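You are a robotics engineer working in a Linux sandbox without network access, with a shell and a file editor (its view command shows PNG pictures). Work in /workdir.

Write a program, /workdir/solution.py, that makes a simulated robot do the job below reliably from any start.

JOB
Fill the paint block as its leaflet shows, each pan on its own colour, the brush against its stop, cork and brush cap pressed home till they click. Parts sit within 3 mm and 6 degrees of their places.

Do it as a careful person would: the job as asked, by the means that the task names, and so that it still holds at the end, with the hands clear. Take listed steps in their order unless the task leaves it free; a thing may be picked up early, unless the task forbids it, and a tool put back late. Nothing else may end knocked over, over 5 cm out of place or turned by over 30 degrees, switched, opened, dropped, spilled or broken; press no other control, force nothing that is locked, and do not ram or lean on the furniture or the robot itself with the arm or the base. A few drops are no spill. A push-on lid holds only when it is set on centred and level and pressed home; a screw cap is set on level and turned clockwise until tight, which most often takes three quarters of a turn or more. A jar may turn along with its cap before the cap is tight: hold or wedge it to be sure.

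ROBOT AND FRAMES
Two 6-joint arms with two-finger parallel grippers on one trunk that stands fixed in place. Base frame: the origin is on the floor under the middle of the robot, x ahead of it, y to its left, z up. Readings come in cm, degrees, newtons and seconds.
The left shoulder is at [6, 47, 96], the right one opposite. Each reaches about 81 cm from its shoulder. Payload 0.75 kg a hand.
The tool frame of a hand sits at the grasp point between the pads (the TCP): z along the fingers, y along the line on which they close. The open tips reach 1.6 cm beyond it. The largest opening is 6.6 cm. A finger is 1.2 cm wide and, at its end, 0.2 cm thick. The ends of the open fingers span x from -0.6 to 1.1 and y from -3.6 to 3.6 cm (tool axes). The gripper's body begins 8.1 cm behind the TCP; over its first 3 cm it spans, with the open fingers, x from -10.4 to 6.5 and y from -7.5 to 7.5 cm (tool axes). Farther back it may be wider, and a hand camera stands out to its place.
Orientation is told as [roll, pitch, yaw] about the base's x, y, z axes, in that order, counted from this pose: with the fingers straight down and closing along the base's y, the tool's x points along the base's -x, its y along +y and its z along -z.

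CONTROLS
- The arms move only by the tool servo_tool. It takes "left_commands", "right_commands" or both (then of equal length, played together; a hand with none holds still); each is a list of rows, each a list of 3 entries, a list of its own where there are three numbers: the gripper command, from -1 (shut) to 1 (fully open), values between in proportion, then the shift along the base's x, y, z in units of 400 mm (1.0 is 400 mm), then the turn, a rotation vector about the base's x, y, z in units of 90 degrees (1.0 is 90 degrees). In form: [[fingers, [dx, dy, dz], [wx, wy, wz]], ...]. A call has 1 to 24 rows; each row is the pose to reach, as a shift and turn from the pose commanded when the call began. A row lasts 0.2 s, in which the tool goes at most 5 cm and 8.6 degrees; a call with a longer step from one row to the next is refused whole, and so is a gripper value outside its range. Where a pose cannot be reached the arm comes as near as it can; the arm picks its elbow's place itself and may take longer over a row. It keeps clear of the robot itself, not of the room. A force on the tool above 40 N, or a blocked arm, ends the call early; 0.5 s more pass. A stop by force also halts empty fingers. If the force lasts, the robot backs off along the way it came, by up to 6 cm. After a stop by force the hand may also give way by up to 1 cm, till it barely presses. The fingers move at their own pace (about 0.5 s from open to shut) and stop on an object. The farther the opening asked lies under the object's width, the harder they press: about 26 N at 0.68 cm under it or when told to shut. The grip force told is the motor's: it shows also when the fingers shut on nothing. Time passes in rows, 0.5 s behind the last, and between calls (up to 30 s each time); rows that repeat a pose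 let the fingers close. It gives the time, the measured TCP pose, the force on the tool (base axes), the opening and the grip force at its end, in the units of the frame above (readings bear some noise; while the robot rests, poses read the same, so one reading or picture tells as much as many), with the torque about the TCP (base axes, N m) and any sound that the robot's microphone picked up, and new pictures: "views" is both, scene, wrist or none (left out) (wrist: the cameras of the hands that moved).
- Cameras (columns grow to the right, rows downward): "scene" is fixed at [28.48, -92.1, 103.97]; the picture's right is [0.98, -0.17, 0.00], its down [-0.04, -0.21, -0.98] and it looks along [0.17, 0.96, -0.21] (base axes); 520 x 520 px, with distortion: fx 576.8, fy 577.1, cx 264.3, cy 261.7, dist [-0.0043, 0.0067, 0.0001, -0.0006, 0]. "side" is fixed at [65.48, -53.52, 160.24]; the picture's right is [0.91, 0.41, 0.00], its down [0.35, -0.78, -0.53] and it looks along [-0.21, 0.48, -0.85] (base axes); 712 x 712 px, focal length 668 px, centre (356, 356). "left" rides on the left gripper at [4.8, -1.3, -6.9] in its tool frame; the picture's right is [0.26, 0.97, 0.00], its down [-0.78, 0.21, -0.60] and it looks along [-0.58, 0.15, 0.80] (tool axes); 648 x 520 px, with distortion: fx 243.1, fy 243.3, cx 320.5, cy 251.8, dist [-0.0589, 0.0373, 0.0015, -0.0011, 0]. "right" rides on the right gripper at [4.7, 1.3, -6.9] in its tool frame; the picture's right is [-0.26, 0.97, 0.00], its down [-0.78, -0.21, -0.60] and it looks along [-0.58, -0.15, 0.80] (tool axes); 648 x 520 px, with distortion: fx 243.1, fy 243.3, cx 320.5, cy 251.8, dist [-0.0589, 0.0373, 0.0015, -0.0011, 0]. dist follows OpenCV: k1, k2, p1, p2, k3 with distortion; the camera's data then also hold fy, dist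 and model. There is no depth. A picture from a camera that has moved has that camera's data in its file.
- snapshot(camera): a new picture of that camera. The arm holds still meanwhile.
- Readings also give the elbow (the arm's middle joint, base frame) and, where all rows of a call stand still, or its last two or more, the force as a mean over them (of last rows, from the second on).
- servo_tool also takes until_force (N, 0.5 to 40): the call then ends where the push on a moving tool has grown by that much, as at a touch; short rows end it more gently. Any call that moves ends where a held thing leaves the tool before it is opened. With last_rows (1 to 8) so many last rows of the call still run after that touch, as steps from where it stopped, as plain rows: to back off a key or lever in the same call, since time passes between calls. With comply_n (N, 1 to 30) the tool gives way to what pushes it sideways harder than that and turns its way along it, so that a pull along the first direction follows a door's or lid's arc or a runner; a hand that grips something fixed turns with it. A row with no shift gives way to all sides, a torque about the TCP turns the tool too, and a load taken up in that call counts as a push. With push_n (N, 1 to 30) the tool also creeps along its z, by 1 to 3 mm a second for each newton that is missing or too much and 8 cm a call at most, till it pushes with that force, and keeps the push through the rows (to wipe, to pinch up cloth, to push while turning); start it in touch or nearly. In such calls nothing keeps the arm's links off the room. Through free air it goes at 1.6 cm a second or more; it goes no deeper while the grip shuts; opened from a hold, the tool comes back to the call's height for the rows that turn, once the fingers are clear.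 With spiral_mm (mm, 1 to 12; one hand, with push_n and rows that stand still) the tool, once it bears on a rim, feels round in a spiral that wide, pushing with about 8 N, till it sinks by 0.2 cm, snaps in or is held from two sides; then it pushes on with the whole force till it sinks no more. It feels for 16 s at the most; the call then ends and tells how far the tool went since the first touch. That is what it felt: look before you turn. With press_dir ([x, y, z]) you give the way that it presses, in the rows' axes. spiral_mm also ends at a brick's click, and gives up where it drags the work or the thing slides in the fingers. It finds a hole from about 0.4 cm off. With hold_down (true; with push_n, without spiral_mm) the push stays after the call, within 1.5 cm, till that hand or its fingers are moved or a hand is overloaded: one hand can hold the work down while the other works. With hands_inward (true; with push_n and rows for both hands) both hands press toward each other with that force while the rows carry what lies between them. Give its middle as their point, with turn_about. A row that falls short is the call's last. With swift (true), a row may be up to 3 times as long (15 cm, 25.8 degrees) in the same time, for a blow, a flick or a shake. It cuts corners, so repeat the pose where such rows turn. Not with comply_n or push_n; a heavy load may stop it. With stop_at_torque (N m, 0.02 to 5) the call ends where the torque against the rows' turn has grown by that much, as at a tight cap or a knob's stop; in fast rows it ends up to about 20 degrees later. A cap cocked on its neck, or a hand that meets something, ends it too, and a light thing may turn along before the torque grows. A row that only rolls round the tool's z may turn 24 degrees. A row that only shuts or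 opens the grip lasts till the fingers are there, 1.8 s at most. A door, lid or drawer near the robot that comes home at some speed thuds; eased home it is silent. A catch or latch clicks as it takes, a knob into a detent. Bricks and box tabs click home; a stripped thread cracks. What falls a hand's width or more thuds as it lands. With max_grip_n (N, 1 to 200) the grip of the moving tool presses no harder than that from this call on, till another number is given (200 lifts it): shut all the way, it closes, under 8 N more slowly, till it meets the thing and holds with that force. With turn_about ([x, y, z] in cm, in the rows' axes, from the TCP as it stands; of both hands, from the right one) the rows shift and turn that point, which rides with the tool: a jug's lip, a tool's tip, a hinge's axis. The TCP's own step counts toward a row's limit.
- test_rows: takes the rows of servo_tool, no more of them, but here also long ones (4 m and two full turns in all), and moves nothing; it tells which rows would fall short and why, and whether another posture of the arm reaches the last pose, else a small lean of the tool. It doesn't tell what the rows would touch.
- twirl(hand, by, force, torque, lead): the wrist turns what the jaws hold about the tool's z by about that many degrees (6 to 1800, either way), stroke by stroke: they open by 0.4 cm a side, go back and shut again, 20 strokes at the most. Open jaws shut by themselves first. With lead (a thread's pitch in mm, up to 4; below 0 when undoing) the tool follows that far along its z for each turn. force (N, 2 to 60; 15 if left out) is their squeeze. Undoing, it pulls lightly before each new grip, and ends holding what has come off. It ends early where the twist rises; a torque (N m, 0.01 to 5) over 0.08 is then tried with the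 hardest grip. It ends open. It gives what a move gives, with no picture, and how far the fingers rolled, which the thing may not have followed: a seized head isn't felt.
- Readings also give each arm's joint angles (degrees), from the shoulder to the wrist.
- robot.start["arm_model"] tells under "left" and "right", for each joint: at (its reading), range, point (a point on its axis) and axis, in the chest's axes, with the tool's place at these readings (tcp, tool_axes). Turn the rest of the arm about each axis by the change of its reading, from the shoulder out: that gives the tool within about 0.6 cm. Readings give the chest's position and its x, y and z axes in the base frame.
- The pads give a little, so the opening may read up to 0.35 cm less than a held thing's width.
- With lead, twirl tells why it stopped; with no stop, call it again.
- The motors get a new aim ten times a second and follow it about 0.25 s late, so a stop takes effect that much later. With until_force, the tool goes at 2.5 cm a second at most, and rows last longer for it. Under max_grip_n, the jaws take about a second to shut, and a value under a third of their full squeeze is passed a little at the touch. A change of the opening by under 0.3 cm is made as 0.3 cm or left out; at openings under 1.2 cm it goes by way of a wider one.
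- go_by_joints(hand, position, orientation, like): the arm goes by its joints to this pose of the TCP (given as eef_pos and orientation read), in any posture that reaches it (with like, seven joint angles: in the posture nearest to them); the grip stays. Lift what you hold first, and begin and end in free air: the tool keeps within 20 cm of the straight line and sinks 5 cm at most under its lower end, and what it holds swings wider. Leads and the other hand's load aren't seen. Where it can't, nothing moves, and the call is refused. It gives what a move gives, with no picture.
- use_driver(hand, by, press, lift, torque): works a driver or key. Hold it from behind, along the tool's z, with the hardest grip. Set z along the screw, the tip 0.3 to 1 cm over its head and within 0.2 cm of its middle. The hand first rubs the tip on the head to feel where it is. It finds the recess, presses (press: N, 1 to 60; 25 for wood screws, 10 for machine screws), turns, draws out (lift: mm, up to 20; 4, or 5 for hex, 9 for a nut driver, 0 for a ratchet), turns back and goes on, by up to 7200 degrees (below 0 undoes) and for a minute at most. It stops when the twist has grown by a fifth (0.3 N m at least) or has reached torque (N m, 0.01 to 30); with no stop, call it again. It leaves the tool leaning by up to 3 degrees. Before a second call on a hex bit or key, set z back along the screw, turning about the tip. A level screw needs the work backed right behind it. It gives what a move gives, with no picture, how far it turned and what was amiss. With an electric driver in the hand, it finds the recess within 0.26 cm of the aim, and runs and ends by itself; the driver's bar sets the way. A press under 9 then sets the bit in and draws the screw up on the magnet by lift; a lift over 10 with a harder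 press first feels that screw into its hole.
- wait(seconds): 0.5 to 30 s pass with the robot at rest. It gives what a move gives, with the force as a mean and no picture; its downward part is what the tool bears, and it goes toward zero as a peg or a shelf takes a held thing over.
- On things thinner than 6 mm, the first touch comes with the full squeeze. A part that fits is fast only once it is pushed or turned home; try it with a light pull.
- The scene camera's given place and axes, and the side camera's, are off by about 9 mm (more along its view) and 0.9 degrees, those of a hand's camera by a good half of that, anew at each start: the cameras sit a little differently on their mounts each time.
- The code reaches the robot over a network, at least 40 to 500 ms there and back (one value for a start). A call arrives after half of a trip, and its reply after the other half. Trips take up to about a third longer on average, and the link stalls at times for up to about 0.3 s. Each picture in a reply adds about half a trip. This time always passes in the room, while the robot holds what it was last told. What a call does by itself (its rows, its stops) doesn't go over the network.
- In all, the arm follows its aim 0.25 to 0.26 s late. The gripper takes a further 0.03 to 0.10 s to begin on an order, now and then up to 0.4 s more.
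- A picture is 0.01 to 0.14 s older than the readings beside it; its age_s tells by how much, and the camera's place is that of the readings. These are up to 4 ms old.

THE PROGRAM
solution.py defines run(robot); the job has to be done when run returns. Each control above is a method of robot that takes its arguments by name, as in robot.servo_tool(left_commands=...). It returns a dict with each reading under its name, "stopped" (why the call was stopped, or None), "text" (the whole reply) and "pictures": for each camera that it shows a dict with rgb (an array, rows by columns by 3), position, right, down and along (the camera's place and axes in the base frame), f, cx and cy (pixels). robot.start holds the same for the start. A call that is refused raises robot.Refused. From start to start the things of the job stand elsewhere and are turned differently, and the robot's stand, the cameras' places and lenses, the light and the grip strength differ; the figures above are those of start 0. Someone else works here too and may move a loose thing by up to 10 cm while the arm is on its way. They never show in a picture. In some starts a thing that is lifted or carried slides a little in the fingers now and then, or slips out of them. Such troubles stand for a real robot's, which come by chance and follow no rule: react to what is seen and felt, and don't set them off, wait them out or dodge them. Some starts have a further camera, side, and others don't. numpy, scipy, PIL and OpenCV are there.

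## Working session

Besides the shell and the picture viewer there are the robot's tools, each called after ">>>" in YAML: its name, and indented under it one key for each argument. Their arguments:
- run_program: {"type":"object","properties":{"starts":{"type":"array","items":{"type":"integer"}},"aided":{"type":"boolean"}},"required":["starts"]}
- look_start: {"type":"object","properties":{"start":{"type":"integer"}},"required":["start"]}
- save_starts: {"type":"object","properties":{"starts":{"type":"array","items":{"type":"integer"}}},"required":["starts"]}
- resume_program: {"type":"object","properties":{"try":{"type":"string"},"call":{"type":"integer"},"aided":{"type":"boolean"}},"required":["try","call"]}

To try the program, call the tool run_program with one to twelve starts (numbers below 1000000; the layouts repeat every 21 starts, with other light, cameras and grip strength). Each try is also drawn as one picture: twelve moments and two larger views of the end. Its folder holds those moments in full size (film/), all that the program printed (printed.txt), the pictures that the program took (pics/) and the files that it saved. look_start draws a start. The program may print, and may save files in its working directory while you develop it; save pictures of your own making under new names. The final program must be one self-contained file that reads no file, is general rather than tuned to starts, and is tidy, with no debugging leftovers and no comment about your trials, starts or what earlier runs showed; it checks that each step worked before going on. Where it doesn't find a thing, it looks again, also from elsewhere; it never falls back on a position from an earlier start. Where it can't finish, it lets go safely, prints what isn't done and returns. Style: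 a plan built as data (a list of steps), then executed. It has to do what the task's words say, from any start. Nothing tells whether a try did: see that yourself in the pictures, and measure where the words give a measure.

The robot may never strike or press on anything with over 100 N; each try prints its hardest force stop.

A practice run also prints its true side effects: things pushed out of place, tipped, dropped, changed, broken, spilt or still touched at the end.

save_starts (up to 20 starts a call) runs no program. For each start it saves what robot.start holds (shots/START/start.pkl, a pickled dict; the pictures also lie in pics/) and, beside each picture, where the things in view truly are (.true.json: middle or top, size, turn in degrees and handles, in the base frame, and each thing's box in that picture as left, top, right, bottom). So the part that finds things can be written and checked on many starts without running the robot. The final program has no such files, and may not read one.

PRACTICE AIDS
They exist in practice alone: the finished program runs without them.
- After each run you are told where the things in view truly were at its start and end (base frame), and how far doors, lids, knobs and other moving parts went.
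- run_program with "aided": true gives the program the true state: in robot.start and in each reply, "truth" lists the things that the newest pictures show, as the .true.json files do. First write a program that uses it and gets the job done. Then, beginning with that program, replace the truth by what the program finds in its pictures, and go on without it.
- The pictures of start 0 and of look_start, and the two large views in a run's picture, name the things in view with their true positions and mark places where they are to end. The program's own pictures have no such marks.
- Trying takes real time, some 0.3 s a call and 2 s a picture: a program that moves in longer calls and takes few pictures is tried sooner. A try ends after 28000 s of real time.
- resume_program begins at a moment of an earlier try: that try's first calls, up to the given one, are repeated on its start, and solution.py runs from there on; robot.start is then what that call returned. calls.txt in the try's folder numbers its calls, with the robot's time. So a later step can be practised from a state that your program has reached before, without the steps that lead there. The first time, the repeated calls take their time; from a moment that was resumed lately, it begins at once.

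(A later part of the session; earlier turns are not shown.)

```bash
cd /workdir && cat src/d_arm.py src/e_sight.py
```

```text
# ---------------------------------------------------------------- the arms

JOINTS = [0, 1, 3, 4, 5, 6]
FINGERS_DOWN = np.diag([-1.0, 1.0, -1.0])

# How far each joint sags for each cm that the upper arm, the forearm and the hand stand out.
SAG = np.radians([[0, 0, 0], [0.88, 0.63, 0.16], [0, 0.43, 0.22], [0, 0, 0], [0, 0, 0.27], [0, 0, 0]]) / 30
PLAY = np.radians([0.1, 0.17, 0.35, 0.14, 0.17, 0.14])  # half of each joint's friction band, with no load
PLAY_PER_SAG = np.array([0, 0.54, 0, 0, 0, 0])
STIFFNESS = 100 * np.array([43, 265, 227, 10.4, 37.1, 10.4])    # of each joint, N cm per radian
SPAN = 60.6                                             # from the shoulder to the wrist, stretched out
WRIST, TIP = np.array([0.0, 0.0, -20.0]), np.array([0.25, 0.0, 1.6])    # in the tool's frame
OPEN = 6.6


class Trouble(Exception):
    """A step did not come out as meant."""


def tool_at(tip, bearing, pitch):
    """The tool with its fingertips at a point, leaning by `pitch` so that they point along `bearing`."""
    rotation = turn(UP * bearing) @ turn(-LEFT * pitch) @ FINGERS_DOWN
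    return frame(rotation, tip - rotation @ TIP)


class Chain:
    """An arm's kinematics as its motors read them."""

    def __init__(self, start, side):
        model = start["arm_model"][side]
        chest = frame(np.array(start["chest axes"]).T, start["chest position"])
        self.home = np.radians(model["at"])[JOINTS]
        self.range = np.radians(model["range"])[JOINTS]
        self.points = carry(chest, model["point"])[JOINTS]
        self.axes = unit(np.array(model["axis"])[JOINTS] @ chest[:3, :3].T)
        self.tool = chest @ frame(upright(np.array(model["tool_axes"]).T), model["tcp"])
        self.shoulder = self.points[1]

    def links(self, joints):
        links = [np.eye(4)]
        for axis, point, angle in zip(self.axes, self.points, joints - self.home):
            rotation = turn(axis * angle)
            links.append(links[-1] @ frame(rotation, point - rotation @ point))
        return np.array(links)

    def pose(self, joints):
        return self.links(joints)[-1] @ self.tool

    def motion(self, joints):
        """The tool's pose, and the step that it makes for each joint's turn."""
        links = self.links(joints)
        tool = links[-1] @ self.tool
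        axes = np.einsum("nij,nj->ni", links[:-1, :3, :3], self.axes)
        points = np.einsum("nij,nj->ni", links[:-1, :3, :3], self.points) + links[:-1, :3, 3]
        return tool, np.hstack([np.cross(axes, tool[:3, 3] - points), axes]).T

    def lead(self, joints, ways=0):
        """How far the aim lies from the joints when they have come to rest from turning these ways (1, -1 or 0)."""
        links = self.links(joints)
        bends = [carry(links[k], self.points[k]) for k in (1, 2, 4)] + [carry(links[-1], self.tool[:3, 3])]
        sag = SAG @ np.diff(bends, axis=0) @ np.cross(links[1][:3, :3] @ self.axes[1], UP)
        return ways * (PLAY + PLAY_PER_SAG * abs(sag)) - sag

    def solve(self, pose, joints):
        """The joint angles near `joints` that give this pose, or None."""
        for _ in range(40):
            tool, jacobian = self.motion(joints)
            step = np.linalg.lstsq(jacobian, gap(tool, pose), rcond=None)[0]
            joints = joints + step * min(1.0, 0.3 / max(abs(step).max(), 1e-9))
            if abs(step).max() < 1e-4:
                return joints
        return None

    def posture(self, pose):
        """The elbow-up joint angles for a pose, or None."""
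        bearing = heading(carry(pose, WRIST) - self.shoulder)
        roll = wrap(bearing + np.pi / 2 - heading(pose[:3, 1]))
        mirror = np.sign(self.axes[0, 2])
        joints = self.solve(pose, np.array([mirror * bearing, 0.8, 1.0, 0.0, 1.1, mirror * roll]))
        return None if joints is None else wrap(joints)

    def allows(self, joints, with_room):
        """Whether the joints are within their ranges and the wrist is bent, with room to move on if asked for."""
        margin = np.radians([5, 0.5, 5, 8, 5, 8] if with_room else [2, 0.5, 2, 2, 2, 2])
        return (joints is not None and joints[4] > (0.25 if with_room else 0.12)
                and ((self.range[:, 0] + margin < joints) & (joints < self.range[:, 1] - margin)).all())


class Arm:
    """One arm. Its poses are true ones: readings corrected by what its camera has shown."""

    def __init__(self, robot, side):
        self.robot, self.side = robot, side
        self.chain = Chain(robot.start, side)
        self.errors = np.zeros(18)                      # of the joints, at the tool, at the shoulder
        self.joints = self.chain.home
        self.aim = self.joints + 0.75 * self.chain.lead(self.joints)
        self.drift = np.zeros(6)                        # of the aim, beyond what weight and friction explain
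        self.width = OPEN
        self.reply = robot.start
        self.mount = self.drawn_mount = inv(self.chain.tool) @ View(robot.start["pictures"][side]).pose
        self.cloth = CLOTH                              # as its camera last showed it
        self.part, self.held = None, None               # what it holds, and that part's pose in the tool's frame
        self.hold = None                                # the tool's pose in that part's frame when it was taken
        self.parked = self.clicked = False

    def reading(self, name):
        return self.reply[f"{self.side}_{name}"]

    def footing(self, errors):
        shoulder = frame(origin=self.chain.shoulder)
        return nudged(shoulder, errors[12:]) @ inv(shoulder)

    def pose_at(self, joints, errors=None):
        errors = self.errors if errors is None else errors
        return self.footing(errors) @ self.chain.pose(joints + errors[:6]) @ nudged(np.eye(4), errors[6:12])

    @property
    def pose(self):
        return self.pose_at(self.joints)

    def bearing(self, point):
        return heading(point - self.chain.shoulder)

    def spare(self, poses):
        """How much farther the wrist could go with ease; under the shoulder's height, its joint ends sooner."""
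        wrist = inv(nudged(np.eye(4), self.errors[6:12])) @ np.r_[WRIST, 1]
        line = (poses @ wrist)[..., :3] - self.chain.shoulder - self.errors[12:15]
        return SPAN * np.cos(np.maximum(0.23, 0.2 - np.arcsin(unit(line)[..., 2]))) - norm(line, axis=-1)

    def lean_for(self, points):
        """About how many degrees the tool has to lean outward to reach the table at these points."""
        leans, shoulder = np.arange(0, 61, 5), self.chain.shoulder
        tools = np.array([tool_at((shoulder[0] + 66, shoulder[1], TABLE + 1.5), 0, lean) for lean in np.radians(leans)])
        return np.interp(norm(points[..., :2] - shoulder[:2], axis=-1), 66 + self.spare(tools), leans, right=90)

    def within_reach(self, pose):
        """The pose, drawn toward the shoulder as far as need be."""
        return shifted(pose, along(self.bearing(carry(pose, WRIST))) * min(0.0, self.spare(pose) + 0.5))

    def joints_for(self, pose, near=None):
        """Readings at which the tool truly has this pose, or None."""
        if self.spare(pose) < -1.3:
            return None
        bare = inv(self.footing(self.errors)) @ pose @ inv(nudged(np.eye(4), self.errors[6:12]))
        joints = self.chain.posture(bare) if near is None else self.chain.solve(bare, near + self.errors[:6])
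        return joints - self.errors[:6] if self.chain.allows(joints, near is None) else None

    def through(self, poses, joints=None):
        """Joint angles that lead through the poses, one after the other."""
        path = [self.joints if joints is None else joints]
        for pose in poses:
            path.append(self.joints_for(pose, path[-1]))
            if path[-1] is None:
                raise Trouble(f"the {self.side} arm can't reach there")
        return path[1:]

    def line(self, goal, step, joints=None):
        """Joint angles along a straight line to the goal."""
        start = self.pose if joints is None else self.pose_at(joints)
        whole = gap(start, goal)
        count = int(np.ceil(max(norm(whole[:3]) / step, norm(whole[3:]) / (0.04 * step), 1)))
        return self.through([nudged(start, whole * k / count) for k in range(1, count + 1)], joints)

    def aims_for(self, path):
        """Aims that lead each joint by its friction, so that the arm itself keeps to the path."""
        aims, joints, lead = [self.aim], self.joints, self.aim - self.joints
        for goal in path:
            moves = abs(goal - joints) > np.radians(0.05)
            lead = np.where(moves, self.chain.lead(goal, np.sign(goal - joints)) + self.drift, lead)
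            joints = np.where(moves, goal, joints)
            last, step = aims[-1], joints + lead - aims[-1]
            way = gap(self.chain.pose(last), self.chain.pose(last + step))
            count = int(np.ceil(max(norm(way[:3]) / 4.6, norm(way[3:]) / 0.135, 1e-3)))
            aims += [last + step * k / count for k in range(1, count + 1)]
        return aims[1:]

    def commands(self, aims):
        origin = self.chain.pose(self.aim)
        steps = [gap(origin, self.chain.pose(aim)) for aim in aims]
        return {f"{self.side}_commands": [[float(self.width / OPEN * 2 - 1), (step[:3] / 40).tolist(),
                                           (step[3:] / (np.pi / 2)).tolist()] for step in steps]}

    def follow(self, path, rest=1, look=False, free=True):
        """Runs along joint angles, through `free` air or not, and takes a picture at the end if asked to."""
        before, aims = ([self.joints] + path)[max(len(path) - 3, 0)], self.aims_for(path)
        aims += aims[-1:] * rest
        self.parked = False
        while aims:
            batch, aims = aims[:24], aims[24:]
            reply = self.robot.servo_tool(**self.commands(batch), views="wrist" if look and not aims else "none")
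            self.note(reply, batch[-1])
            if reply["stopped"]:
                raise Trouble(f"the {self.side} arm stopped: {reply['stopped']}")
        if free:
            meant = path[-1] - before
            surplus = self.aim - self.joints - self.chain.lead(self.joints, np.sign(meant))
            self.drift += np.clip(abs(meant) / np.radians(4), 0.0, 0.12) * (surplus - self.drift)

    def note(self, reply, aim):
        self.reply = reply
        self.clicked |= any(sound in reply["text"] for sound in ("snap", "click"))
        rotation = Rotation.from_euler("xyz", self.reading("orientation"), degrees=True).as_matrix()
        rough = np.radians(self.reading("joint angles"))[JOINTS]
        fine = self.chain.solve(frame(rotation @ FINGERS_DOWN, self.reading("eef_pos")), rough)
        self.joints = rough if fine is None else fine
        if reply["stopped"] or "out of reach" in reply["text"]:
            force = np.array(self.reading("contact_force")) * (not reply["stopped"])
            aim = self.aim_to_press(-force, self.joints) - 0.25 * self.chain.lead(self.joints)
        self.aim = aim

    def move(self, goal, step, **options):
        self.follow(self.line(goal, step), **options)

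    def reach(self, goal, step, tolerance, tries):
        """Moves to a pose, and tries again while the fingertips end too far off."""
        for _ in range(tries):
            self.move(goal, step)
            if norm(carry(self.pose, TIP) - carry(goal, TIP)) < tolerance:
                return

    def descend(self, goal, pause):
        """Comes down on a pose, with a pause at a height over it to set the aim right."""
        self.reach(shifted(goal, UP * pause), 0.6, 0.4, 2)
        self.reach(goal, 0.35, 0.35, 2)

    def lift(self, height, **options):
        pose = self.pose
        first = self.line(self.within_reach(shifted(pose, UP * min(height, 1.0))), 0.5)
        self.follow(first + self.line(self.within_reach(shifted(pose, UP * height)), 1.5, first[-1]), **options)

    def grip(self, width, **options):
        """Sets the fingers and tells the opening that they come to."""
        self.width = min(width, OPEN)
        self.follow([self.joints], rest=3, free=False, **options)
        return self.reading("grip_width")

    def aim_to_press(self, force, joints):
        """The aim that lies past these joint angles by as much as a force at the fingertips bends the arm."""
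        tool, jacobian = self.chain.motion(joints)
        bend = np.r_[force, np.cross(tool[:3, :3] @ TIP, force)] @ jacobian / STIFFNESS
        return joints + self.chain.lead(joints) + self.drift + bend


def press(forces, anchors=()):
    """Lets each arm press with about its force (N, base axes), from its anchor (joint angles) or from where it is."""
    goals = {arm: arm.aim_to_press(force, dict(anchors).get(arm, arm.joints)) for arm, force in forces.items()}
    commands = {}
    for arm, goal in goals.items():
        commands.update(arm.commands([arm.aim + (goal - arm.aim) * min(1, k / 6) for k in range(1, 9)]))
    reply = next(iter(forces)).robot.servo_tool(**commands, views="none")
    for arm, goal in goals.items():
        arm.note(reply, goal)
# ---------------------------------------------------------------- seeing with the hands' cameras

# How far an arm's errors usually go; the waist makes up for part of the forearm's roll.
ERROR_SPREAD = np.diag(np.r_[np.radians([0.45, 0.4, 0.4, 3.5, 1.6, 1.8]), [0.12] * 3, np.radians([0.3, 0.3, 0.5]),
                             [0.4, 0.4, 0.2], np.radians([0.4, 0.4, 0.1])])
ERROR_SPREAD[0, 3] = -0.3 * ERROR_SPREAD[3, 3]
UNLIKELY = 150                                          # a squared miss, in usual amounts


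def find_mount(arm, view):
    """Fits the place of the hand's camera to the fingers' outline."""
    expected, table = inv(arm.drawn_mount), finger_outline(arm.reading("grip_width"))
    start = best_of(view, swept(expected, np.eye(3), [1.5, 1.5, 2.2], [0.12, 0.12, 0.25]), table)
    fit = Fit(view, lambda eye: table, expected, spread_of(np.eye(3), [0.5, 0.5, 0.7], [0.3] * 3),
              [5, 3, 2, 2], start)
    return inv(fit.pose), fit.share


def settle(view):
    """Sets a hand's picture at its true pose, as far as that is known by now."""
    view.tool = view.arm.pose_at(view.joints)
    view.pose = view.tool @ view.arm.mount


def hand_view(arm):
    """The picture that came with the arm's last reply, set at its true pose, with the fingers masked."""
    view = View(arm.reply["pictures"][arm.side])
    joints = arm.chain.solve(view.pose @ inv(arm.drawn_mount), arm.joints)
    view.arm, view.joints = arm, arm.joints if joints is None else joints
    settle(view)
    for corners in finger_corners(arm.reading("grip_width")):
        back, near, far, edge = view.project(carry(inv(arm.mount), corners))
        polygon = np.array([near + unit(back - near) * 900, near, far, far + unit(edge - far) * 900])
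        cv2.fillPoly(view.hidden, [np.rint(polygon).astype(np.int32)], 1)
    view.hidden = cv2.dilate(view.hidden, np.ones((7, 7), np.uint8))
    return view


class Survey:
    """A Kalman filter over both arms' errors and the block's place (x, y, yaw)."""

    def __init__(self, arms, place):
        self.arms, self.place = arms, np.array(place, float)
        self.covariance = block_diag(*[ERROR_SPREAD @ ERROR_SPREAD.T] * len(arms), np.diag([3, 3, 0.2]) ** 2)

    @property
    def block(self):
        return block_at(self.place)

    def loosen(self, cm):
        """The block may have been shifted by about this much."""
        self.covariance[-3:, -3:] += np.diag([cm, cm, cm / 8]) ** 2

    def update(self, view, fit, shift=0.0):
        """Takes in a fit of the block, unless it is too far from what was expected; tells which."""
        self.loosen(shift)
        arm = view.arm
        first = 18 * self.arms.index(arm)
        used = np.r_[first:first + 18, -3:0]
        prior = np.concatenate([a.errors for a in self.arms] + [self.place])
        noise = fit.covariance + np.diag([0.01] * 3 + [0.001] * 3) ** 2

        def miss(state):
            camera = arm.pose_at(view.joints, state[first:first + 18]) @ arm.mount
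            return gap(fit.pose, inv(camera) @ block_at(state[-3:]))

        state = prior
        for _ in range(3):
            now, slopes = miss(state), np.zeros((6, len(state)))
            slopes[:, used] = np.array([(miss(state + 1e-4 * e) - now) / 1e-4 for e in np.eye(len(state))[used]]).T
            surprise = -now - slopes @ (prior - state)
            weight = inv(slopes @ self.covariance @ slopes.T + noise)
            gain = self.covariance @ slopes.T @ weight
            state = prior + gain @ surprise
        self.chi = surprise @ weight @ surprise
        if surprise @ weight @ surprise > UNLIKELY:
            return False
        self.covariance = self.covariance - gain @ slopes @ self.covariance
        for each, errors in zip(self.arms, state[:-3].reshape(-1, 18)):
            each.errors = errors
        self.place = state[-3:]
        settle(view)
        return True


def block_at(place):
    return flat(place[0], place[1], TABLE + BLOCK_HEIGHT, place[2])
```

```bash
cd /workdir && cat src/f_finding.py src/g_bench.py
```

```text
# ---------------------------------------------------------------- finding things on the table

BENCH_LOW, BENCH_HIGH = np.array([34.0, -62.0]), np.array([84.0, 48.0])


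def hue(colours):
    return np.log((colours[..., :2] + 1) / (colours[..., 2:] + 1))


def spot_block(view):
    """The middle and the yaw (to a half turn) of the best block-sized patch of bare wood in a picture."""
    step = 0.5
    picture, seen = view.from_above(BENCH_LOW, BENCH_HIGH, TABLE + BLOCK_HEIGHT, step)
    warmth = (hue(picture) - hue(view.arm.cloth))[..., 0]
    wooden = (np.clip((warmth - 0.44) / 0.12, -1, 1) * seen).astype(np.float32)
    cells = np.stack(np.meshgrid(*[np.arange(-32, 33) * step] * 2, indexing="ij"), -1)
    best = []
    for yaw in np.radians(np.arange(0, 180, 6)):
        beyond = (abs(cells @ turn(UP * yaw)[:2, :2]) - BLOCK_HALF).max(-1)
        merit = cv2.filter2D(wooden, -1, 1.0 * (beyond < 0) - 0.7 * ((beyond > 0) & (beyond < 2.5)),
                             borderType=cv2.BORDER_CONSTANT)
        cell = np.unravel_index(merit.argmax(), merit.shape)
        best.append((merit[cell], *(BENCH_LOW + step * np.array(cell)), yaw))
    return np.array(max(best)[1:])


def fit_block(view, block, filled=(), mask=None, slack=1.0):
    """The block's outline fitted to a picture, looked for within `slack` cm of where it is thought to be."""
    def outline(eye):
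        return block_outline(eye, filled)

    expected = inv(view.pose) @ block
    table, rough = outline(inv(expected)[:3, 3]), slack > 1.5
    poses = np.vstack([swept(expected @ flat(0, 0, 0, yaw), expected[:3, :2], [slack] * 2, [slack / 7] * 2)
                       for yaw in np.radians([-8, -4, 0, 4, 8] if rough else [0])])
    start = best_of(view, poses, table, mask, 2.5 if rough else 1.5)
    return Fit(view, outline, start, spread_of(np.eye(3), [2] * 3, [5] * 3),
               [12, 10, 8, 6, 4, 3, 2, 2] if rough else [5, 4, 3, 2, 2], mask=mask)


def search_block(views, filled=()):
    """The picture and the fit that show the block best, or None."""
    found = []
    for view in views:
        place = spot_block(view)
        for quarter in range(4):
            fit = fit_block(view, block_at(place + (0, 0, quarter * np.pi / 2)), filled, slack=2.0)
            if fit.loose_share > 0.85 and fit.sought > 180 and tilt(view.pose @ fit.pose) < 0.25:
                found.append((fit.sought * fit.share ** 4, view, fit))
    return max(found, key=lambda entry: entry[0])[1:] if found else None


def place_of(pose):
    return np.array([pose[0, 3], pose[1, 3], heading(pose[:3, 0])])


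def table_colours(view):
    picture, seen = view.from_above(BENCH_LOW, BENCH_HIGH - (20, 0), TABLE, 0.5)
    return picture[seen & (picture[..., 2] > 70)]


def commonest_colour(views):
    """The cloth's colour in one camera's pictures of the table, which tells that camera's cast."""
    colours = np.vstack([table_colours(view) for view in views])[::20]
    return colours[(norm(hue(colours)[:, None] - hue(colours), axis=-1) < 0.04).sum(1).argmax()]


def cloth_colour(view, usual):
    """The cloth's colour in a picture, which tells its exposure; `usual` if too little of it shows."""
    colours = table_colours(view)
    like = norm(hue(colours) - hue(usual), axis=1) < 0.06
    return np.median(colours[like], axis=0) if like.sum() > 100 else usual


def colour_gap(seen, name, cloth):
    """How far colours lie from one of the kit's, in usual amounts, allowing for light and shade."""
    shades = np.geomspace(DARKEST.get(name, 0.8), BRIGHTEST.get(name, 1.15), 10)[:, None]
    expected = np.log(np.minimum(shades * COLOURS[name] * cloth / CLOTH, 255) + 20).astype(np.float32)
    seen = np.log(np.asarray(seen, np.float32) + 20)
    squares = (seen ** 2).sum(-1)[..., None] - 2 * seen @ expected.T + (expected ** 2).sum(1)
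    return np.sqrt(np.maximum(squares.min(-1), 0)) / 0.12


def read_colours(view):
    """Gives a picture its cloth's colour and a mask of the bare cloth."""
    view.cloth = view.arm.cloth = cloth_colour(view, view.arm.cloth)
    view.bare = (colour_gap(view.smooth, "cloth", view.cloth) < 0.75).astype(np.uint8)


def spot_part(view, name, height, count=3):
    """Poses on the table at which a patch has the part's colour and shape, the best first."""
    step, (radius, length) = 0.25, SIZES[name]
    low = np.maximum(BENCH_LOW, view.pose[:2, 3] - 30)
    high = np.minimum(BENCH_HIGH, view.pose[:2, 3] + 34)
    picture, seen = view.from_above(low, high, height + (0 if name in RODS else length), step)
    like = (np.exp(-colour_gap(picture, next(iter(patches(name))), view.cloth) ** 2 / 2) * seen).astype(np.float32)
    cells = np.stack(np.meshgrid(*[np.arange(-26, 27) * step] * 2, indexing="ij"), -1)
    yaws = np.radians(np.arange(0, 180, 10)) if name in RODS else [0.0]
    merits = []
    for yaw in yaws:
        if name in RODS:
            beyond = (abs(cells @ turn(UP * yaw)[:2, :2]) - (min(length / 2, 4.5), radius)).max(-1)
        else:
            beyond = norm(cells, axis=-1) - radius + 0.15
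        inside, around = beyond < 0, (beyond > 0.5) & (beyond < 1.3)
        merits.append(cv2.filter2D(like, -1, inside / inside.sum() - around / around.sum(),
                                   borderType=cv2.BORDER_CONSTANT))
    merits, poses = np.array(merits), []
    for _ in range(count):
        k, i, j = np.unravel_index(merits.argmax(), merits.shape)
        if merits[k, i, j] > 0.15:
            pose = flat(low[0] + step * i, low[1] + step * j, height, yaws[k])
            poses += [pose @ flat(0, 0, 0, end) @ flat(1.8, 0, 0) for end in (0, np.pi)] if name in BRUSHES else [pose]
        merits[:, max(i - 12, 0):i + 13, max(j - 12, 0):j + 13] = 0
    return poses


def fit_part(view, name, pose, shifts, turns, sweep, axes=None, outline=None):
    """A part fitted near `pose`. It may shift and turn along and about `axes` (its own if left out)."""
    outline = outline or (lambda eye: part_outline(name, eye))
    view = view.tints() if name in RODS else view
    expected = inv(view.pose) @ pose
    axes = expected[:3, :3] if axes is None else view.pose[:3, :3].T @ axes
    yaws = np.radians([-6, -3, 0, 3, 6]) if name in RODS and turns[2] > 3 else [0]
    steps = np.maximum(np.array(sweep) / 9, 0.1)
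    poses = np.vstack([swept(expected @ flat(0, 0, 0, yaw), axes, sweep, steps) for yaw in yaws])
    start = best_of(view, poses, outline(inv(expected)[:3, 3]))
    fit = Fit(view, outline, expected, spread_of(axes, shifts, turns), [4, 3, 2, 2], start)
    fit.world = view.pose @ fit.pose
    return fit


def strip(start, end):
    """Points along a rod."""
    return np.array([[x, y, 0] for x in np.linspace(start, end, 8) for y in (-0.15, 0, 0.15)])


def patches(name):
    """Points of a part that show one colour, by the colour's name."""
    radius, height = SIZES[name]
    if name == "brush":
        return {"brush": strip(-5.3, 2.3), "ferrule": strip(3.2, 3.8), "bristles": strip(4.6, 5.3)}
    if name == CAPPED:
        return {"brush": strip(-5.3, 2.3), "cap": strip(3.2, 6.4)}
    if name == "cap":
        return {"cap": strip(-1.5, 1.5)}
    radii = [radius - 0.15] * 2 if name == "dish" else [0.35 * radius, 0.65 * radius]
    return {name: np.vstack([ring(12) * r for r in radii]) + height * UP}


def colour_at(view, points):
    pixels = view.pixels(points)
    shown = view.clear(pixels)
    return np.median(sample(view.rgb, pixels)[shown], axis=0) if shown.mean() > 0.3 else None


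def colour_merit(view, name, pose):
    """How well the picture shows the part's colours at this pose, from 0 to 1."""
    gaps = []
    for patch, points in patches(name).items():
        colour = colour_at(view, carry(pose, points))
        gaps.append(2.0 if colour is None else colour_gap(colour, patch, view.cloth) * LENIENCE.get(patch, 1.0))
    return float(np.exp(-np.sum(np.square(gaps)) / 5))


def body_points(name, margin=0.0):
    """Points that span a part, in its own frame."""
    radius, length = SIZES[name]
    if name in RODS:
        hoop = (radius + margin) * ring(8)[:, [2, 0, 1]]
        return np.vstack([hoop + x * AHEAD for x in np.linspace(-length / 2 - margin, length / 2 + margin, int(length))])
    return np.vstack([(radius + margin) * ring(12) + z * UP for z in (0, length + margin)])


def bare_around(view, name, pose):
    """The share of bare cloth in a band round a part's image."""
    inner, outer = [view.cover([carry(inv(view.pose) @ pose, body_points(name, margin))], 0) for margin in (0.3, 0.9)]
    band = (outer > inner) & (view.hidden == 0)
    return view.bare[band].mean() if band.any() else 0.0


def fit_lying(view, name, pose, sweep):
    """A part fitted as it stands or lies, with a merit from 0 to 1."""
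    height, doubt = LYING.get(name, (0.0, 0.15))
    pose = flat(*pose[:2, 3], TABLE + height, heading(pose[:3, 0]))
    fit = fit_part(view, name, pose, [1, 1, doubt], [0.01, 1, 6] if name in RODS else [1, 1, 0.01], [sweep, sweep, 0])
    fit.merit = fit.share * min(1.0, fit.shown / 0.85) * colour_merit(view, name, fit.world)
    if fit.merit > 0.1:
        too_little, enough = {"brush": (-0.06, 0.24), "cap": (0.3, 0.9)}.get(name, (-0.17, 0.68))
        fit.merit *= np.interp(bare_around(view, name, fit.world), (too_little, enough), (0, 1))
    return fit


def fit_seated(view, name, pose):
    """A part fitted as it sits on the block, perhaps aslant, with a merit from 0 to 1."""
    if name in RODS:
        fits = [fit_part(view, name, pose, [0.6, 0.4, 0.3], [0.01, 3, 4], [1.2 * k, 0.8 * k, 0]) for k in (0.25, 1)]
    else:
        fits = [fit_part(view, name, pose, [0.3] * 3, [10, 10, 0.01], [0.8 * k] * 3,
                         outline=lambda eye: round_outline(name, eye, sunk=True)) for k in (0.25, 1)]
    fit = max(fits, key=lambda fit: fit.share)
    fit.merit = fit.share * colour_merit(view, name, fit.world)
    return fit


def is_home(miss):
    return norm(miss[:2, 3]) < 0.3 and abs(miss[2, 3]) < 0.25 and tilt(miss) < np.radians(4)


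def shows_mouth(view, pose):
    """Whether the end of the cap at its -x, which faces the camera, is dark inside."""
    face = colour_at(view, carry(pose, 0.25 * ring(8)[:, [2, 0, 1]] + CAP_MOUTH))
    side = colour_at(view, carry(pose, strip(-1.5, 1.5)))
    if face is None or side is None:
        raise Trouble("the cap's end is hidden")
    return face.sum() < 0.17 * side.sum()


def shows(view, name, pose):
    """Whether a picture should show a part at this pose, whole and near enough."""
    points = carry(pose, np.vstack(list(patches(name).values())))
    return view.clear(view.pixels(points)).all() and norm(pose[:3, 3] - view.pose[:3, 3]) < 40


def find_parts(views, names, vacant):
    """Poses of the named parts that these pictures show, at places which `vacant` allows."""
    sites, poses, merits = [], {}, {}
    for name in names:
        height, sweep = TABLE + LYING.get(name, [0.0])[0], {"pot": 2.0, "dish": 1.2, "brush": 1.2}.get(name, 0.7)
        fits = [fit_lying(view, name, pose, sweep) for view in views
                for pose in spot_part(view, name, height) if vacant(name, pose[:3, 3])]
        for fit in sorted(fits, key=lambda fit: -fit.merit)[:10]:
            site = next((k for k, point in enumerate(sites) if norm(point - fit.world[:2, 3]) < 2), len(sites))
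            if fit.merit < 0.25 or (name, site) in poses or not vacant(name, fit.world[:3, 3]):
                continue
            sites[site:site + 1] = [fit.world[:2, 3]]
            others = [fit_lying(view, name, fit.world, 1.0).merit for view in views if shows(view, name, fit.world)]
            best = sorted(others + [fit.merit], reverse=True)[:4]
            poses[name, site], merits[name, site] = fit.world, np.sum(best) / (len(best) + 0.5)
    table = np.array([[merits.get((name, site), 0.0) for site in range(len(sites) + 1)] for name in names])
    return {names[i]: poses[names[i], site] for i, site in zip(*linear_sum_assignment(-table)) if table[i, site] > 0.25}
# ---------------------------------------------------------------- a map of the table

CELL = 0.25
MAP_LOW, MAP_HIGH = np.array([20.0, -70.0]), np.array([92.0, 56.0])
MAP = np.stack(np.meshgrid(*map(np.arange, MAP_LOW, MAP_HIGH, [CELL] * 2), [TABLE], indexing="ij"), -1)[:, :, 0]
CLUTTER = 2.5                                           # the height taken for whatever is not known
LEAFLET_SLOPE = 2.3


def cells(points):
    index = np.clip(np.rint((points[..., :2] - MAP_LOW) / CELL), 0, np.array(MAP.shape[:2]) - 1).astype(np.int32)
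    return index[..., 0], index[..., 1]


def disc(radius):
    return cv2.getStructuringElement(cv2.MORPH_ELLIPSE, (2 * round(radius / CELL) + 1,) * 2)


def grown(layer, radius):
    return cv2.dilate(layer.astype(np.float32), disc(radius))


def room_in(free):
    """How far each cell is from the nearest one that is not free."""
    return cv2.distanceTransform(free.astype(np.uint8), cv2.DIST_L2, 5) * CELL


def relief_of(bodies):
    """The heights over the table of convex bodies, each given by points that span it."""
    heights = np.zeros(MAP.shape[:2], np.float32)
    for points in sorted(bodies, key=lambda points: points[:, 2].max()):
        outline = cv2.convexHull(np.stack(cells(points)[::-1], -1))
        cv2.fillConvexPoly(heights, outline, float(points[:, 2].max() - TABLE))
    return heights


def headroom(relief, tools, points):
    """How far the lowest of a hand's points stays above a relief, for each of the tool's poses."""
    world = points @ np.swapaxes(tools[..., :3, :3], -1, -2) + tools[..., None, :3, 3]
    return (world[..., 2] - TABLE - relief[cells(world)]).min(-1)


def paper_white(colours, cloth):
    ratios = np.log((colours + 1) / np.minimum(COLOURS["dish"] * cloth / CLOTH, 255))
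    return (np.ptp(ratios, axis=-1) < 0.12) & (ratios.mean(-1) > -0.45)


class Bench:
    """Where the table's cloth is free of everything but the kit, and how high the other things stand."""

    def __init__(self, views, kit):
        seen, bare, white = np.zeros((3,) + MAP.shape[:2])
        for view in views:
            pixels = view.pixels(MAP)
            shown = view.clear(pixels) & (norm(MAP - view.pose[:3, 3], axis=-1) < 48)
            seen += shown
            bare += shown * sample(view.bare.astype(np.float32), pixels)
            white += shown * paper_white(sample(view.smooth, pixels), view.cloth)
        kit = relief_of(kit)
        paper = (white > 0.4 * seen) & (grown(kit, 0.5) == 0)
        _, labels, stats, _ = cv2.connectedComponentsWithStats(
            cv2.morphologyEx(paper.astype(np.uint8), cv2.MORPH_OPEN, disc(0.5)))
        paper = (stats[:, cv2.CC_STAT_WIDTH] * CELL > 12)[labels] & (labels > 0) & (MAP[..., 0] > 50)
        self.leaflet = np.maximum.accumulate(paper).cumsum(0).astype(np.float32) * CELL * LEAFLET_SLOPE
        cloth = (bare > 0.3 * seen) | (grown(kit, 1.5) > 0) | (grown(kit, 3.0) > CLUTTER)
        self.cloth = (cv2.morphologyEx(cloth.astype(np.uint8), cv2.MORPH_CLOSE, disc(0.75)) > 0) & (self.leaflet == 0)
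        self.front = np.percentile(MAP[..., 0][bare > 0.5 * seen + 0.5], 1)
        self.cloth &= MAP[..., 0] > self.front
        self.clutter = ~self.cloth & (MAP[..., 0] > self.front + 1.5)


def hand_points(opening, margin=0.0):
    """Points on the fingers, the gripper's body and its cameras, in the tool's frame."""
    points = []
    for rise in (0, 0.4, 0.8, 1.3, 2, 3, 4.5, 6.5):
        xs = np.linspace(-0.24 - 0.35 * rise - margin, 0.76 + 0.2 * rise + margin, 4)
        ys = opening / 2 + np.array([0, 0.25 + 0.42 * rise + margin])
        points += [(x, side * y, TIP[2] - rise) for x in xs for y in ys for side in (-1, 1)]
    points += [(x, y, -7.8 + margin) for x in (-3.5, 0, 3.5) for y in np.linspace(-7.5, 7.5, 7)]
    points += [(x, y, z + margin) for y in (-2.5, 0, 2.5)
               for x, z in ((-10.7 - margin, -11), (-10.7 - margin, -7.8), (-7, -7.8), (5.3, -6.2), (6.5, -7.8))]
    return np.array(points)


def crowding(tools, relief, opening):
    """A cost for each of the tool's poses that grows as the hand comes near other things; endless if they touch."""
    return sum(np.where(headroom(relief, tools, hand_points(opening, margin)) < -0.3, cost, 0.0)
               for margin, cost in ((0.2, np.inf), (0.55, 12.0), (1.0, 4.0)))


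def cheapest(arm, tools, costs, relief, opening, reserve=0.0):
    """Of these poses of the tool, the cheapest that the arm reaches with its hand clear: its cost and index."""
    spare = arm.spare(tools)
    costs = np.where(spare > reserve, costs + 30 * np.maximum(0.2 - spare, 0) + crowding(tools, relief, opening), np.inf)
    reached = (k for k in np.argsort(costs) if costs[k] < np.inf and arm.joints_for(tools[k]) is not None)
    best = next(reached, None)
    return (np.inf, None) if best is None else (costs[best], best)
```

```bash
cd /workdir && cat src/h_scene.py
```

```text
# ---------------------------------------------------------------- keeping track of the table

BLOCK_BODY = box_corners((*-BLOCK_HALF, -BLOCK_HEIGHT), (*BLOCK_HALF, 0))
BLOCK_TOP = np.array(list(product(np.arange(-8.5, 9), np.arange(-6.5, 7), [0])))

# Where each hand looks over the table from (x, y, lean in degrees), and where it waits.
LOOKOUTS = {"left": [(39, 28, 10), (50, 28, 30), (49, 6, 30), (39, 6, 10)],
            "right": [(39, -36, 10), (50, -36, 30), (49, -10, 30), (39, -10, 10)]}
PARKING = {"left": (30, 36, 92), "right": (30, -36, 92)}
DROOP = {"pot": 2.2, "cap": 1.5}                        # room under the parts that can hang far out of the fingers


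class Scene:
    """What is known of the table, and the arms' ways of looking at it and moving over it."""

    def __init__(self, robot):
        self.arms = self.left, self.right = [Arm(robot, side) for side in LOOKOUTS]
        self.survey = self.bench = None
        self.station = None                             # the place that the block has been drawn to
        self.mouth_known = False                        # whether the cap's pose has its ends the right way round
        self.loose = {}                                 # poses of the parts that lie about
        self.lost = {}                                  # last poses of the parts that are not where they were
        self.seated = set()                             # names of the parts that are home
        self.stuck = set()                              # names of the parts that could not be set aside

    @property
    def block(self):
        return self.survey.block

    def home(self, name):
        return self.block @ HOMES[name]

    def bodies(self, names=SIZES):
        poses = dict({name: self.home(name) for name in self.seated}, **self.loose)
        return [carry(pose, body_points(name)) for name, pose in poses.items() if name in names]

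    def relief(self, *without):
        """The heights of all things over the table, leaving out the named ones."""
        if self.bench is None:
            return np.full(MAP.shape[:2], 2 * CLUTTER, np.float32)
        bodies, clutter = self.bodies(set(SIZES) - set(without)), self.bench.clutter
        if "block" not in without:
            bodies += [carry(self.block, body) for body in [BLOCK_BODY] + FITTINGS]
        hemmed_in = set(without) & set(self.loose) & (self.stuck | {"brush"})
        if hemmed_in:
            clutter = clutter & (grown(relief_of(self.bodies(hemmed_in)), 4.0) == 0)
        return np.maximum(np.maximum(self.bench.leaflet, clutter * np.float32(CLUTTER)), relief_of(bodies))

    def on_block(self, point, margin=0.0):
        return (abs(carry(inv(self.block), point)[:2]) < BLOCK_HALF + margin).all()

    # ------------------------------------------------------------ moving

    def park(self, arm):
        if not arm.parked:
            point = np.array(PARKING[arm.side], float)
            self.travel(arm, tool_at(point, arm.bearing(point), 0.15), alone=False)
            arm.parked = True

    def travel(self, arm, goal, alone=True, look=False):
        """Up, across and down to a pose, as low as the things on the way allow. The other arm leaves first."""
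        if alone:
            self.park(self.right if arm is self.left else self.left)
        relief, start = grown(self.relief(), 0.8), arm.pose
        if norm(gap(start, goal)[:2]) > 5:
            relief = np.maximum(relief, CLUTTER)
        points = hand_points(arm.reading("grip_width") if arm.part else max(arm.width, arm.reading("grip_width")))
        if arm.part:
            body, down = carry(arm.held, body_points(arm.part)), -goal[2, :3] * DROOP.get(arm.part, 0)
            points = np.vstack([points, body, body + down])
        final = arm.chain.posture(goal)
        for level in np.arange(min(start[2, 3], goal[2, 3]), TABLE + 26, 0.75):
            ends = [arm.within_reach(shifted(pose, UP * (level - pose[2, 3]))) if level > pose[2, 3] else pose
                    for pose in (start, goal)]
            first, last = arm.joints_for(ends[0], arm.joints), arm.joints_for(ends[1], final)
            first = arm.joints if ends[0] is start else first
            if first is None or last is None:
                continue
            across = np.linspace(first, last, 2 + int(abs(last - first).max() / np.radians(1.2)))
            if headroom(relief, np.array([arm.pose_at(joints) for joints in across]), points).min() > 0.7:
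                up = [] if ends[0] is start else arm.line(ends[0], 1.2) + [first]
                down = [] if ends[1] is goal else [last] + arm.line(goal, 1.2, last)
                steps = np.ceil((abs(last - first) / np.radians([3.5, 4, 6, 7, 7, 7])).max())
                ease = np.linspace(0, 1, int(steps) + 3)[1:, None]
                across = list(first + (last - first) * (ease + 3 * ease ** 2 - 2 * ease ** 3) / 2)
                return arm.follow(up + across + down, rest=2 if look else 1, look=look)
        raise Trouble(f"the {arm.side} arm has no free way there")

    def view_from(self, arm, point, distance, lean=15, swerve=0):
        """Goes to where the hand's camera sees a point from about this far and this side, and takes a picture."""
        ways = list(product(range(0, 55, 5), range(-45, 46, 15), distance + np.arange(0, 17, 4)))
        tools = np.array([tool_at(point, arm.bearing(point) + np.radians(side), np.radians(pitch))
                          @ frame(origin=(-1, 0, -back)) for pitch, side, back in ways])
        costs = abs(np.array(ways) - (lean, swerve, distance)) @ (1, 0.5, 10)
        best = cheapest(arm, tools, costs, grown(self.relief(), 1.0) + 1, OPEN)[1]
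        if best is None:
            raise Trouble(f"the {arm.side} hand can't get a look there")
        self.travel(arm, tools[best], look=True)
        return hand_view(arm)

    def nearest_arm(self, point):
        return min(self.arms, key=lambda arm: norm(point - arm.chain.shoulder))

    # ------------------------------------------------------------ looking

    def overview(self, arm, shift=(0, 0, 0)):
        """Pictures of the arm's half of the table."""
        views = []
        arm.width = arm.width if arm.part else OPEN
        for x, y, lean in LOOKOUTS[arm.side]:
            tools = (tool_at(np.add((x, y, TABLE + 14.5), shift), 0, pitch) for pitch in np.radians(range(lean, 60, 2)))
            self.travel(arm, next(tool for tool in tools if arm.spare(tool) > 0), look=True)
            if arm.mount is arm.drawn_mount:
                mount, share = find_mount(arm, View(arm.reply["pictures"][arm.side]))
                arm.mount = mount if share > 0.7 else arm.mount
            views.append(hand_view(arm))
        arm.cloth = commonest_colour(views)
        return views

    def look_over(self):
        """Finds the block, learns the arms' errors from it, finds the parts and maps the table."""
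        if self.loose or self.lost or self.seated:
            return
        for arm in self.arms:
            arm.errors = np.zeros_like(arm.errors)
        views = self.overview(self.left) + self.overview(self.right)
        found = search_block(views)
        if found is None:
            views += self.overview(self.right, (-4, 8, 2)) + self.overview(self.left, (-4, -8, 2))
            found = search_block(views)
        if found is None:
            raise Trouble("the block is not in sight")
        self.survey = Survey(self.arms, place_of(found[0].pose @ found[1].pose))
        self.survey.update(*found)
        for view in views:
            if view is not found[0]:
                self.learn_from(view)
        self.map_table(views)
        for arm in (self.right, self.left):
            for distance, lean, swerve in ((15, 10, 0), (11, 30, 30), (10, 10, -30), (12, 30, -15)):
                views.append(self.view_from(arm, self.block[:3, 3], distance, lean, swerve))
                if not self.learn_from(views[-1]):
                    raise Trouble("the block has moved")
        self.map_table(views)
        self.loose = find_parts(views, PARTS, lambda name, point: not self.on_block(point))
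        self.lost = {name: None for name in PARTS if name not in self.loose}
        self.map_table(views)

    def look_again(self):
        """Finds the parts on the table and maps it anew."""
        if self.loose and not any(arm.part for arm in self.arms):
            views = self.overview(self.left) + self.overview(self.right)
            for name in [name for name, pose in self.loose.items() if not self.on_block(pose[:3, 3])]:
                self.lose(name)
            self.recognise(views)
            self.map_table(views)

    def learn_from(self, view):
        """Corrects the arm's errors by the block in a picture. Tells whether the block shows there."""
        settle(view)
        fit = fit_block(view, self.block, slack=2.0)
        if fit.share < 0.85:
            place = np.r_[spot_block(view)[:2], self.survey.place[2]]
            if norm(place - self.survey.place) < 8:
                fit = fit_block(view, block_at(place), slack=2.0)
        if fit.share > 0.85 and fit.sought > 160 and not self.survey.update(view, fit):
            raise Trouble("the block has moved")
        return fit.loose_share > 0.8

    def map_table(self, views):
        for view in views:
            settle(view)
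            read_colours(view)
        self.bench = Bench(views, [carry(self.block, BLOCK_BODY)] + self.bodies(set(PARTS) - {"brush"}))

    def hiding(self, view):
        """A mask of the parts that may hide some of the block."""
        arm, bodies = view.arm, self.bodies({"pot", "cork", *RODS} & self.seated)
        bodies += [carry(pose, body_points(name, 0.4)) for name, pose in self.loose.items() if self.on_block(pose[:3, 3])]
        if arm.part:
            bodies.append(carry(view.tool @ arm.held, body_points(arm.part, 0.3)))
        return view.cover([carry(inv(view.pose), body) for body in bodies])

    def track_block(self, view, slack=1.0):
        """Follows the block in a picture. Gives its pose as seen from there, or None if it doesn't show."""
        fit = fit_block(view, self.block, self.seated, self.hiding(view), slack)
        if fit.sought < 45 * slack ** 2 or fit.loose_share < 0.7 or tilt(view.pose @ fit.pose) > 0.12:
            return None
        if not (self.survey.update(view, fit, 0.3 * slack ** 2) or self.survey.update(view, fit, 3.0)):
            return None
        expected, spread = inv(view.pose) @ self.block, np.diag([0.25] * 3 + [0.012] * 3) ** 2
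        return view.pose @ nudged(expected, spread @ inv(spread + 4 * fit.covariance) @ gap(expected, fit.pose))

    def find_block(self, arm):
        """Looks for the block around where it was, then all over the table."""
        def pictures():
            for distance, swerve in ((15, 0), (19, 30), (19, -30)):
                yield [self.view_from(arm, self.block[:3, 3], distance, 20, swerve)]
            for each in self.arms:
                yield self.overview(each)

        for views in pictures():
            if self.track_block(views[0], slack=2.0) is not None:
                return
            found = search_block(views, self.seated)
            if found:
                self.survey.place = place_of(found[0].pose @ found[1].pose)
                self.survey.loosen(3.0)
                if self.survey.update(*found):
                    return
        raise Trouble("the block is not in sight")

    def look(self, arm):
        """Takes in the picture of the arm's last reply: where the block is, and whether any part has gone."""
        view = hand_view(arm)
        view.block = self.track_block(view)
        read_colours(view)
        pixels = view.pixels(carry(self.block, BLOCK_TOP))
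        if view.block is None and sample(view.bare, pixels)[view.clear(pixels)].sum() > 12:
            raise Trouble("the block has moved")
        for name, pose in list(self.loose.items()):
            if shows(view, name, pose) and not self.on_block(pose[:3, 3], 3.0):
                image = view.cover([carry(inv(view.pose) @ pose, body_points(name, 0.3))], 0) > view.hidden
                if view.bare[image].mean() > 0.9:
                    self.lose(name)
        return view

    def lose(self, name):
        self.lost[name] = self.loose.pop(name)

    def unseat(self, name):
        self.seated.remove(name)
        self.loose[name] = self.home(name)

    def vacant(self, name, point):
        """Whether a lost part may lie on the table at this point, where nothing else is known to be."""
        last, others = self.lost[name], [pose[:2, 3] for pose in self.loose.values()]
        foreign = last is not None and norm(point[:2] - last[:2, 3]) > 13 and self.bench.clutter[cells(point)]
        return not (foreign or self.on_block(point) or any(norm(point[:2] - other) < 2 for other in others))

    def find_on_block(self, views, name):
        """The pose of a lost part that has come to lie on the block, or None."""
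        def free(pose):
            return self.on_block(pose[:3, 3], 1.0) and all(norm(gap(pose, self.home(other))[:3]) > 1.2 for other in self.seated)

        last = [] if self.lost[name] is None else [self.lost[name]]
        heights = TABLE + np.array([2.25] if name in RODS else [1.1, 2.2])
        fits = [fit_seated(view, name, pose) for view in views
                for pose in last + [pose for height in heights for pose in spot_part(view, name, height)] if free(pose)]
        best = max((fit for fit in fits if free(fit.world) and fit.shown > 0.8), key=lambda fit: fit.merit, default=None)
        return best.world if best and best.merit > 0.45 and best.share > 0.7 else None

    def recognise(self, views):
        """Looks for the lost parts in these pictures."""
        for view in views:
            read_colours(view)
        found = find_parts(views, list(self.lost), self.vacant)
        for name in list(self.lost):
            pose = found[name] if name in found else self.find_on_block(views, name)
            if pose is not None:
                self.loose[name] = pose
                self.mouth_known &= name != "cap"
                del self.lost[name]

    def find_lost(self):
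        """Looks for lost parts around where they were, then all over the table."""
        def pictures():
            for pose in [pose for pose in self.lost.values() if pose is not None]:
                arm = self.nearest_arm(pose[:3, 3])
                arm.width = OPEN
                yield [self.view_from(arm, pose[:3, 3] + along(arm.bearing(pose[:3, 3])) * ahead, 15, lean)
                       for ahead, lean in ((2, 25), (-4, 5))]
            for shift in ((0, 0, 0), (-5, 7, -3)):
                for arm in sorted(self.arms, key=lambda arm: arm.parked):
                    yield self.overview(arm, shift)

        for views in pictures() if self.lost else ():
            self.recognise(views)
            if not self.lost:
                return
        if self.lost:
            raise Trouble(f"not in sight: {', '.join(self.lost)}")
```

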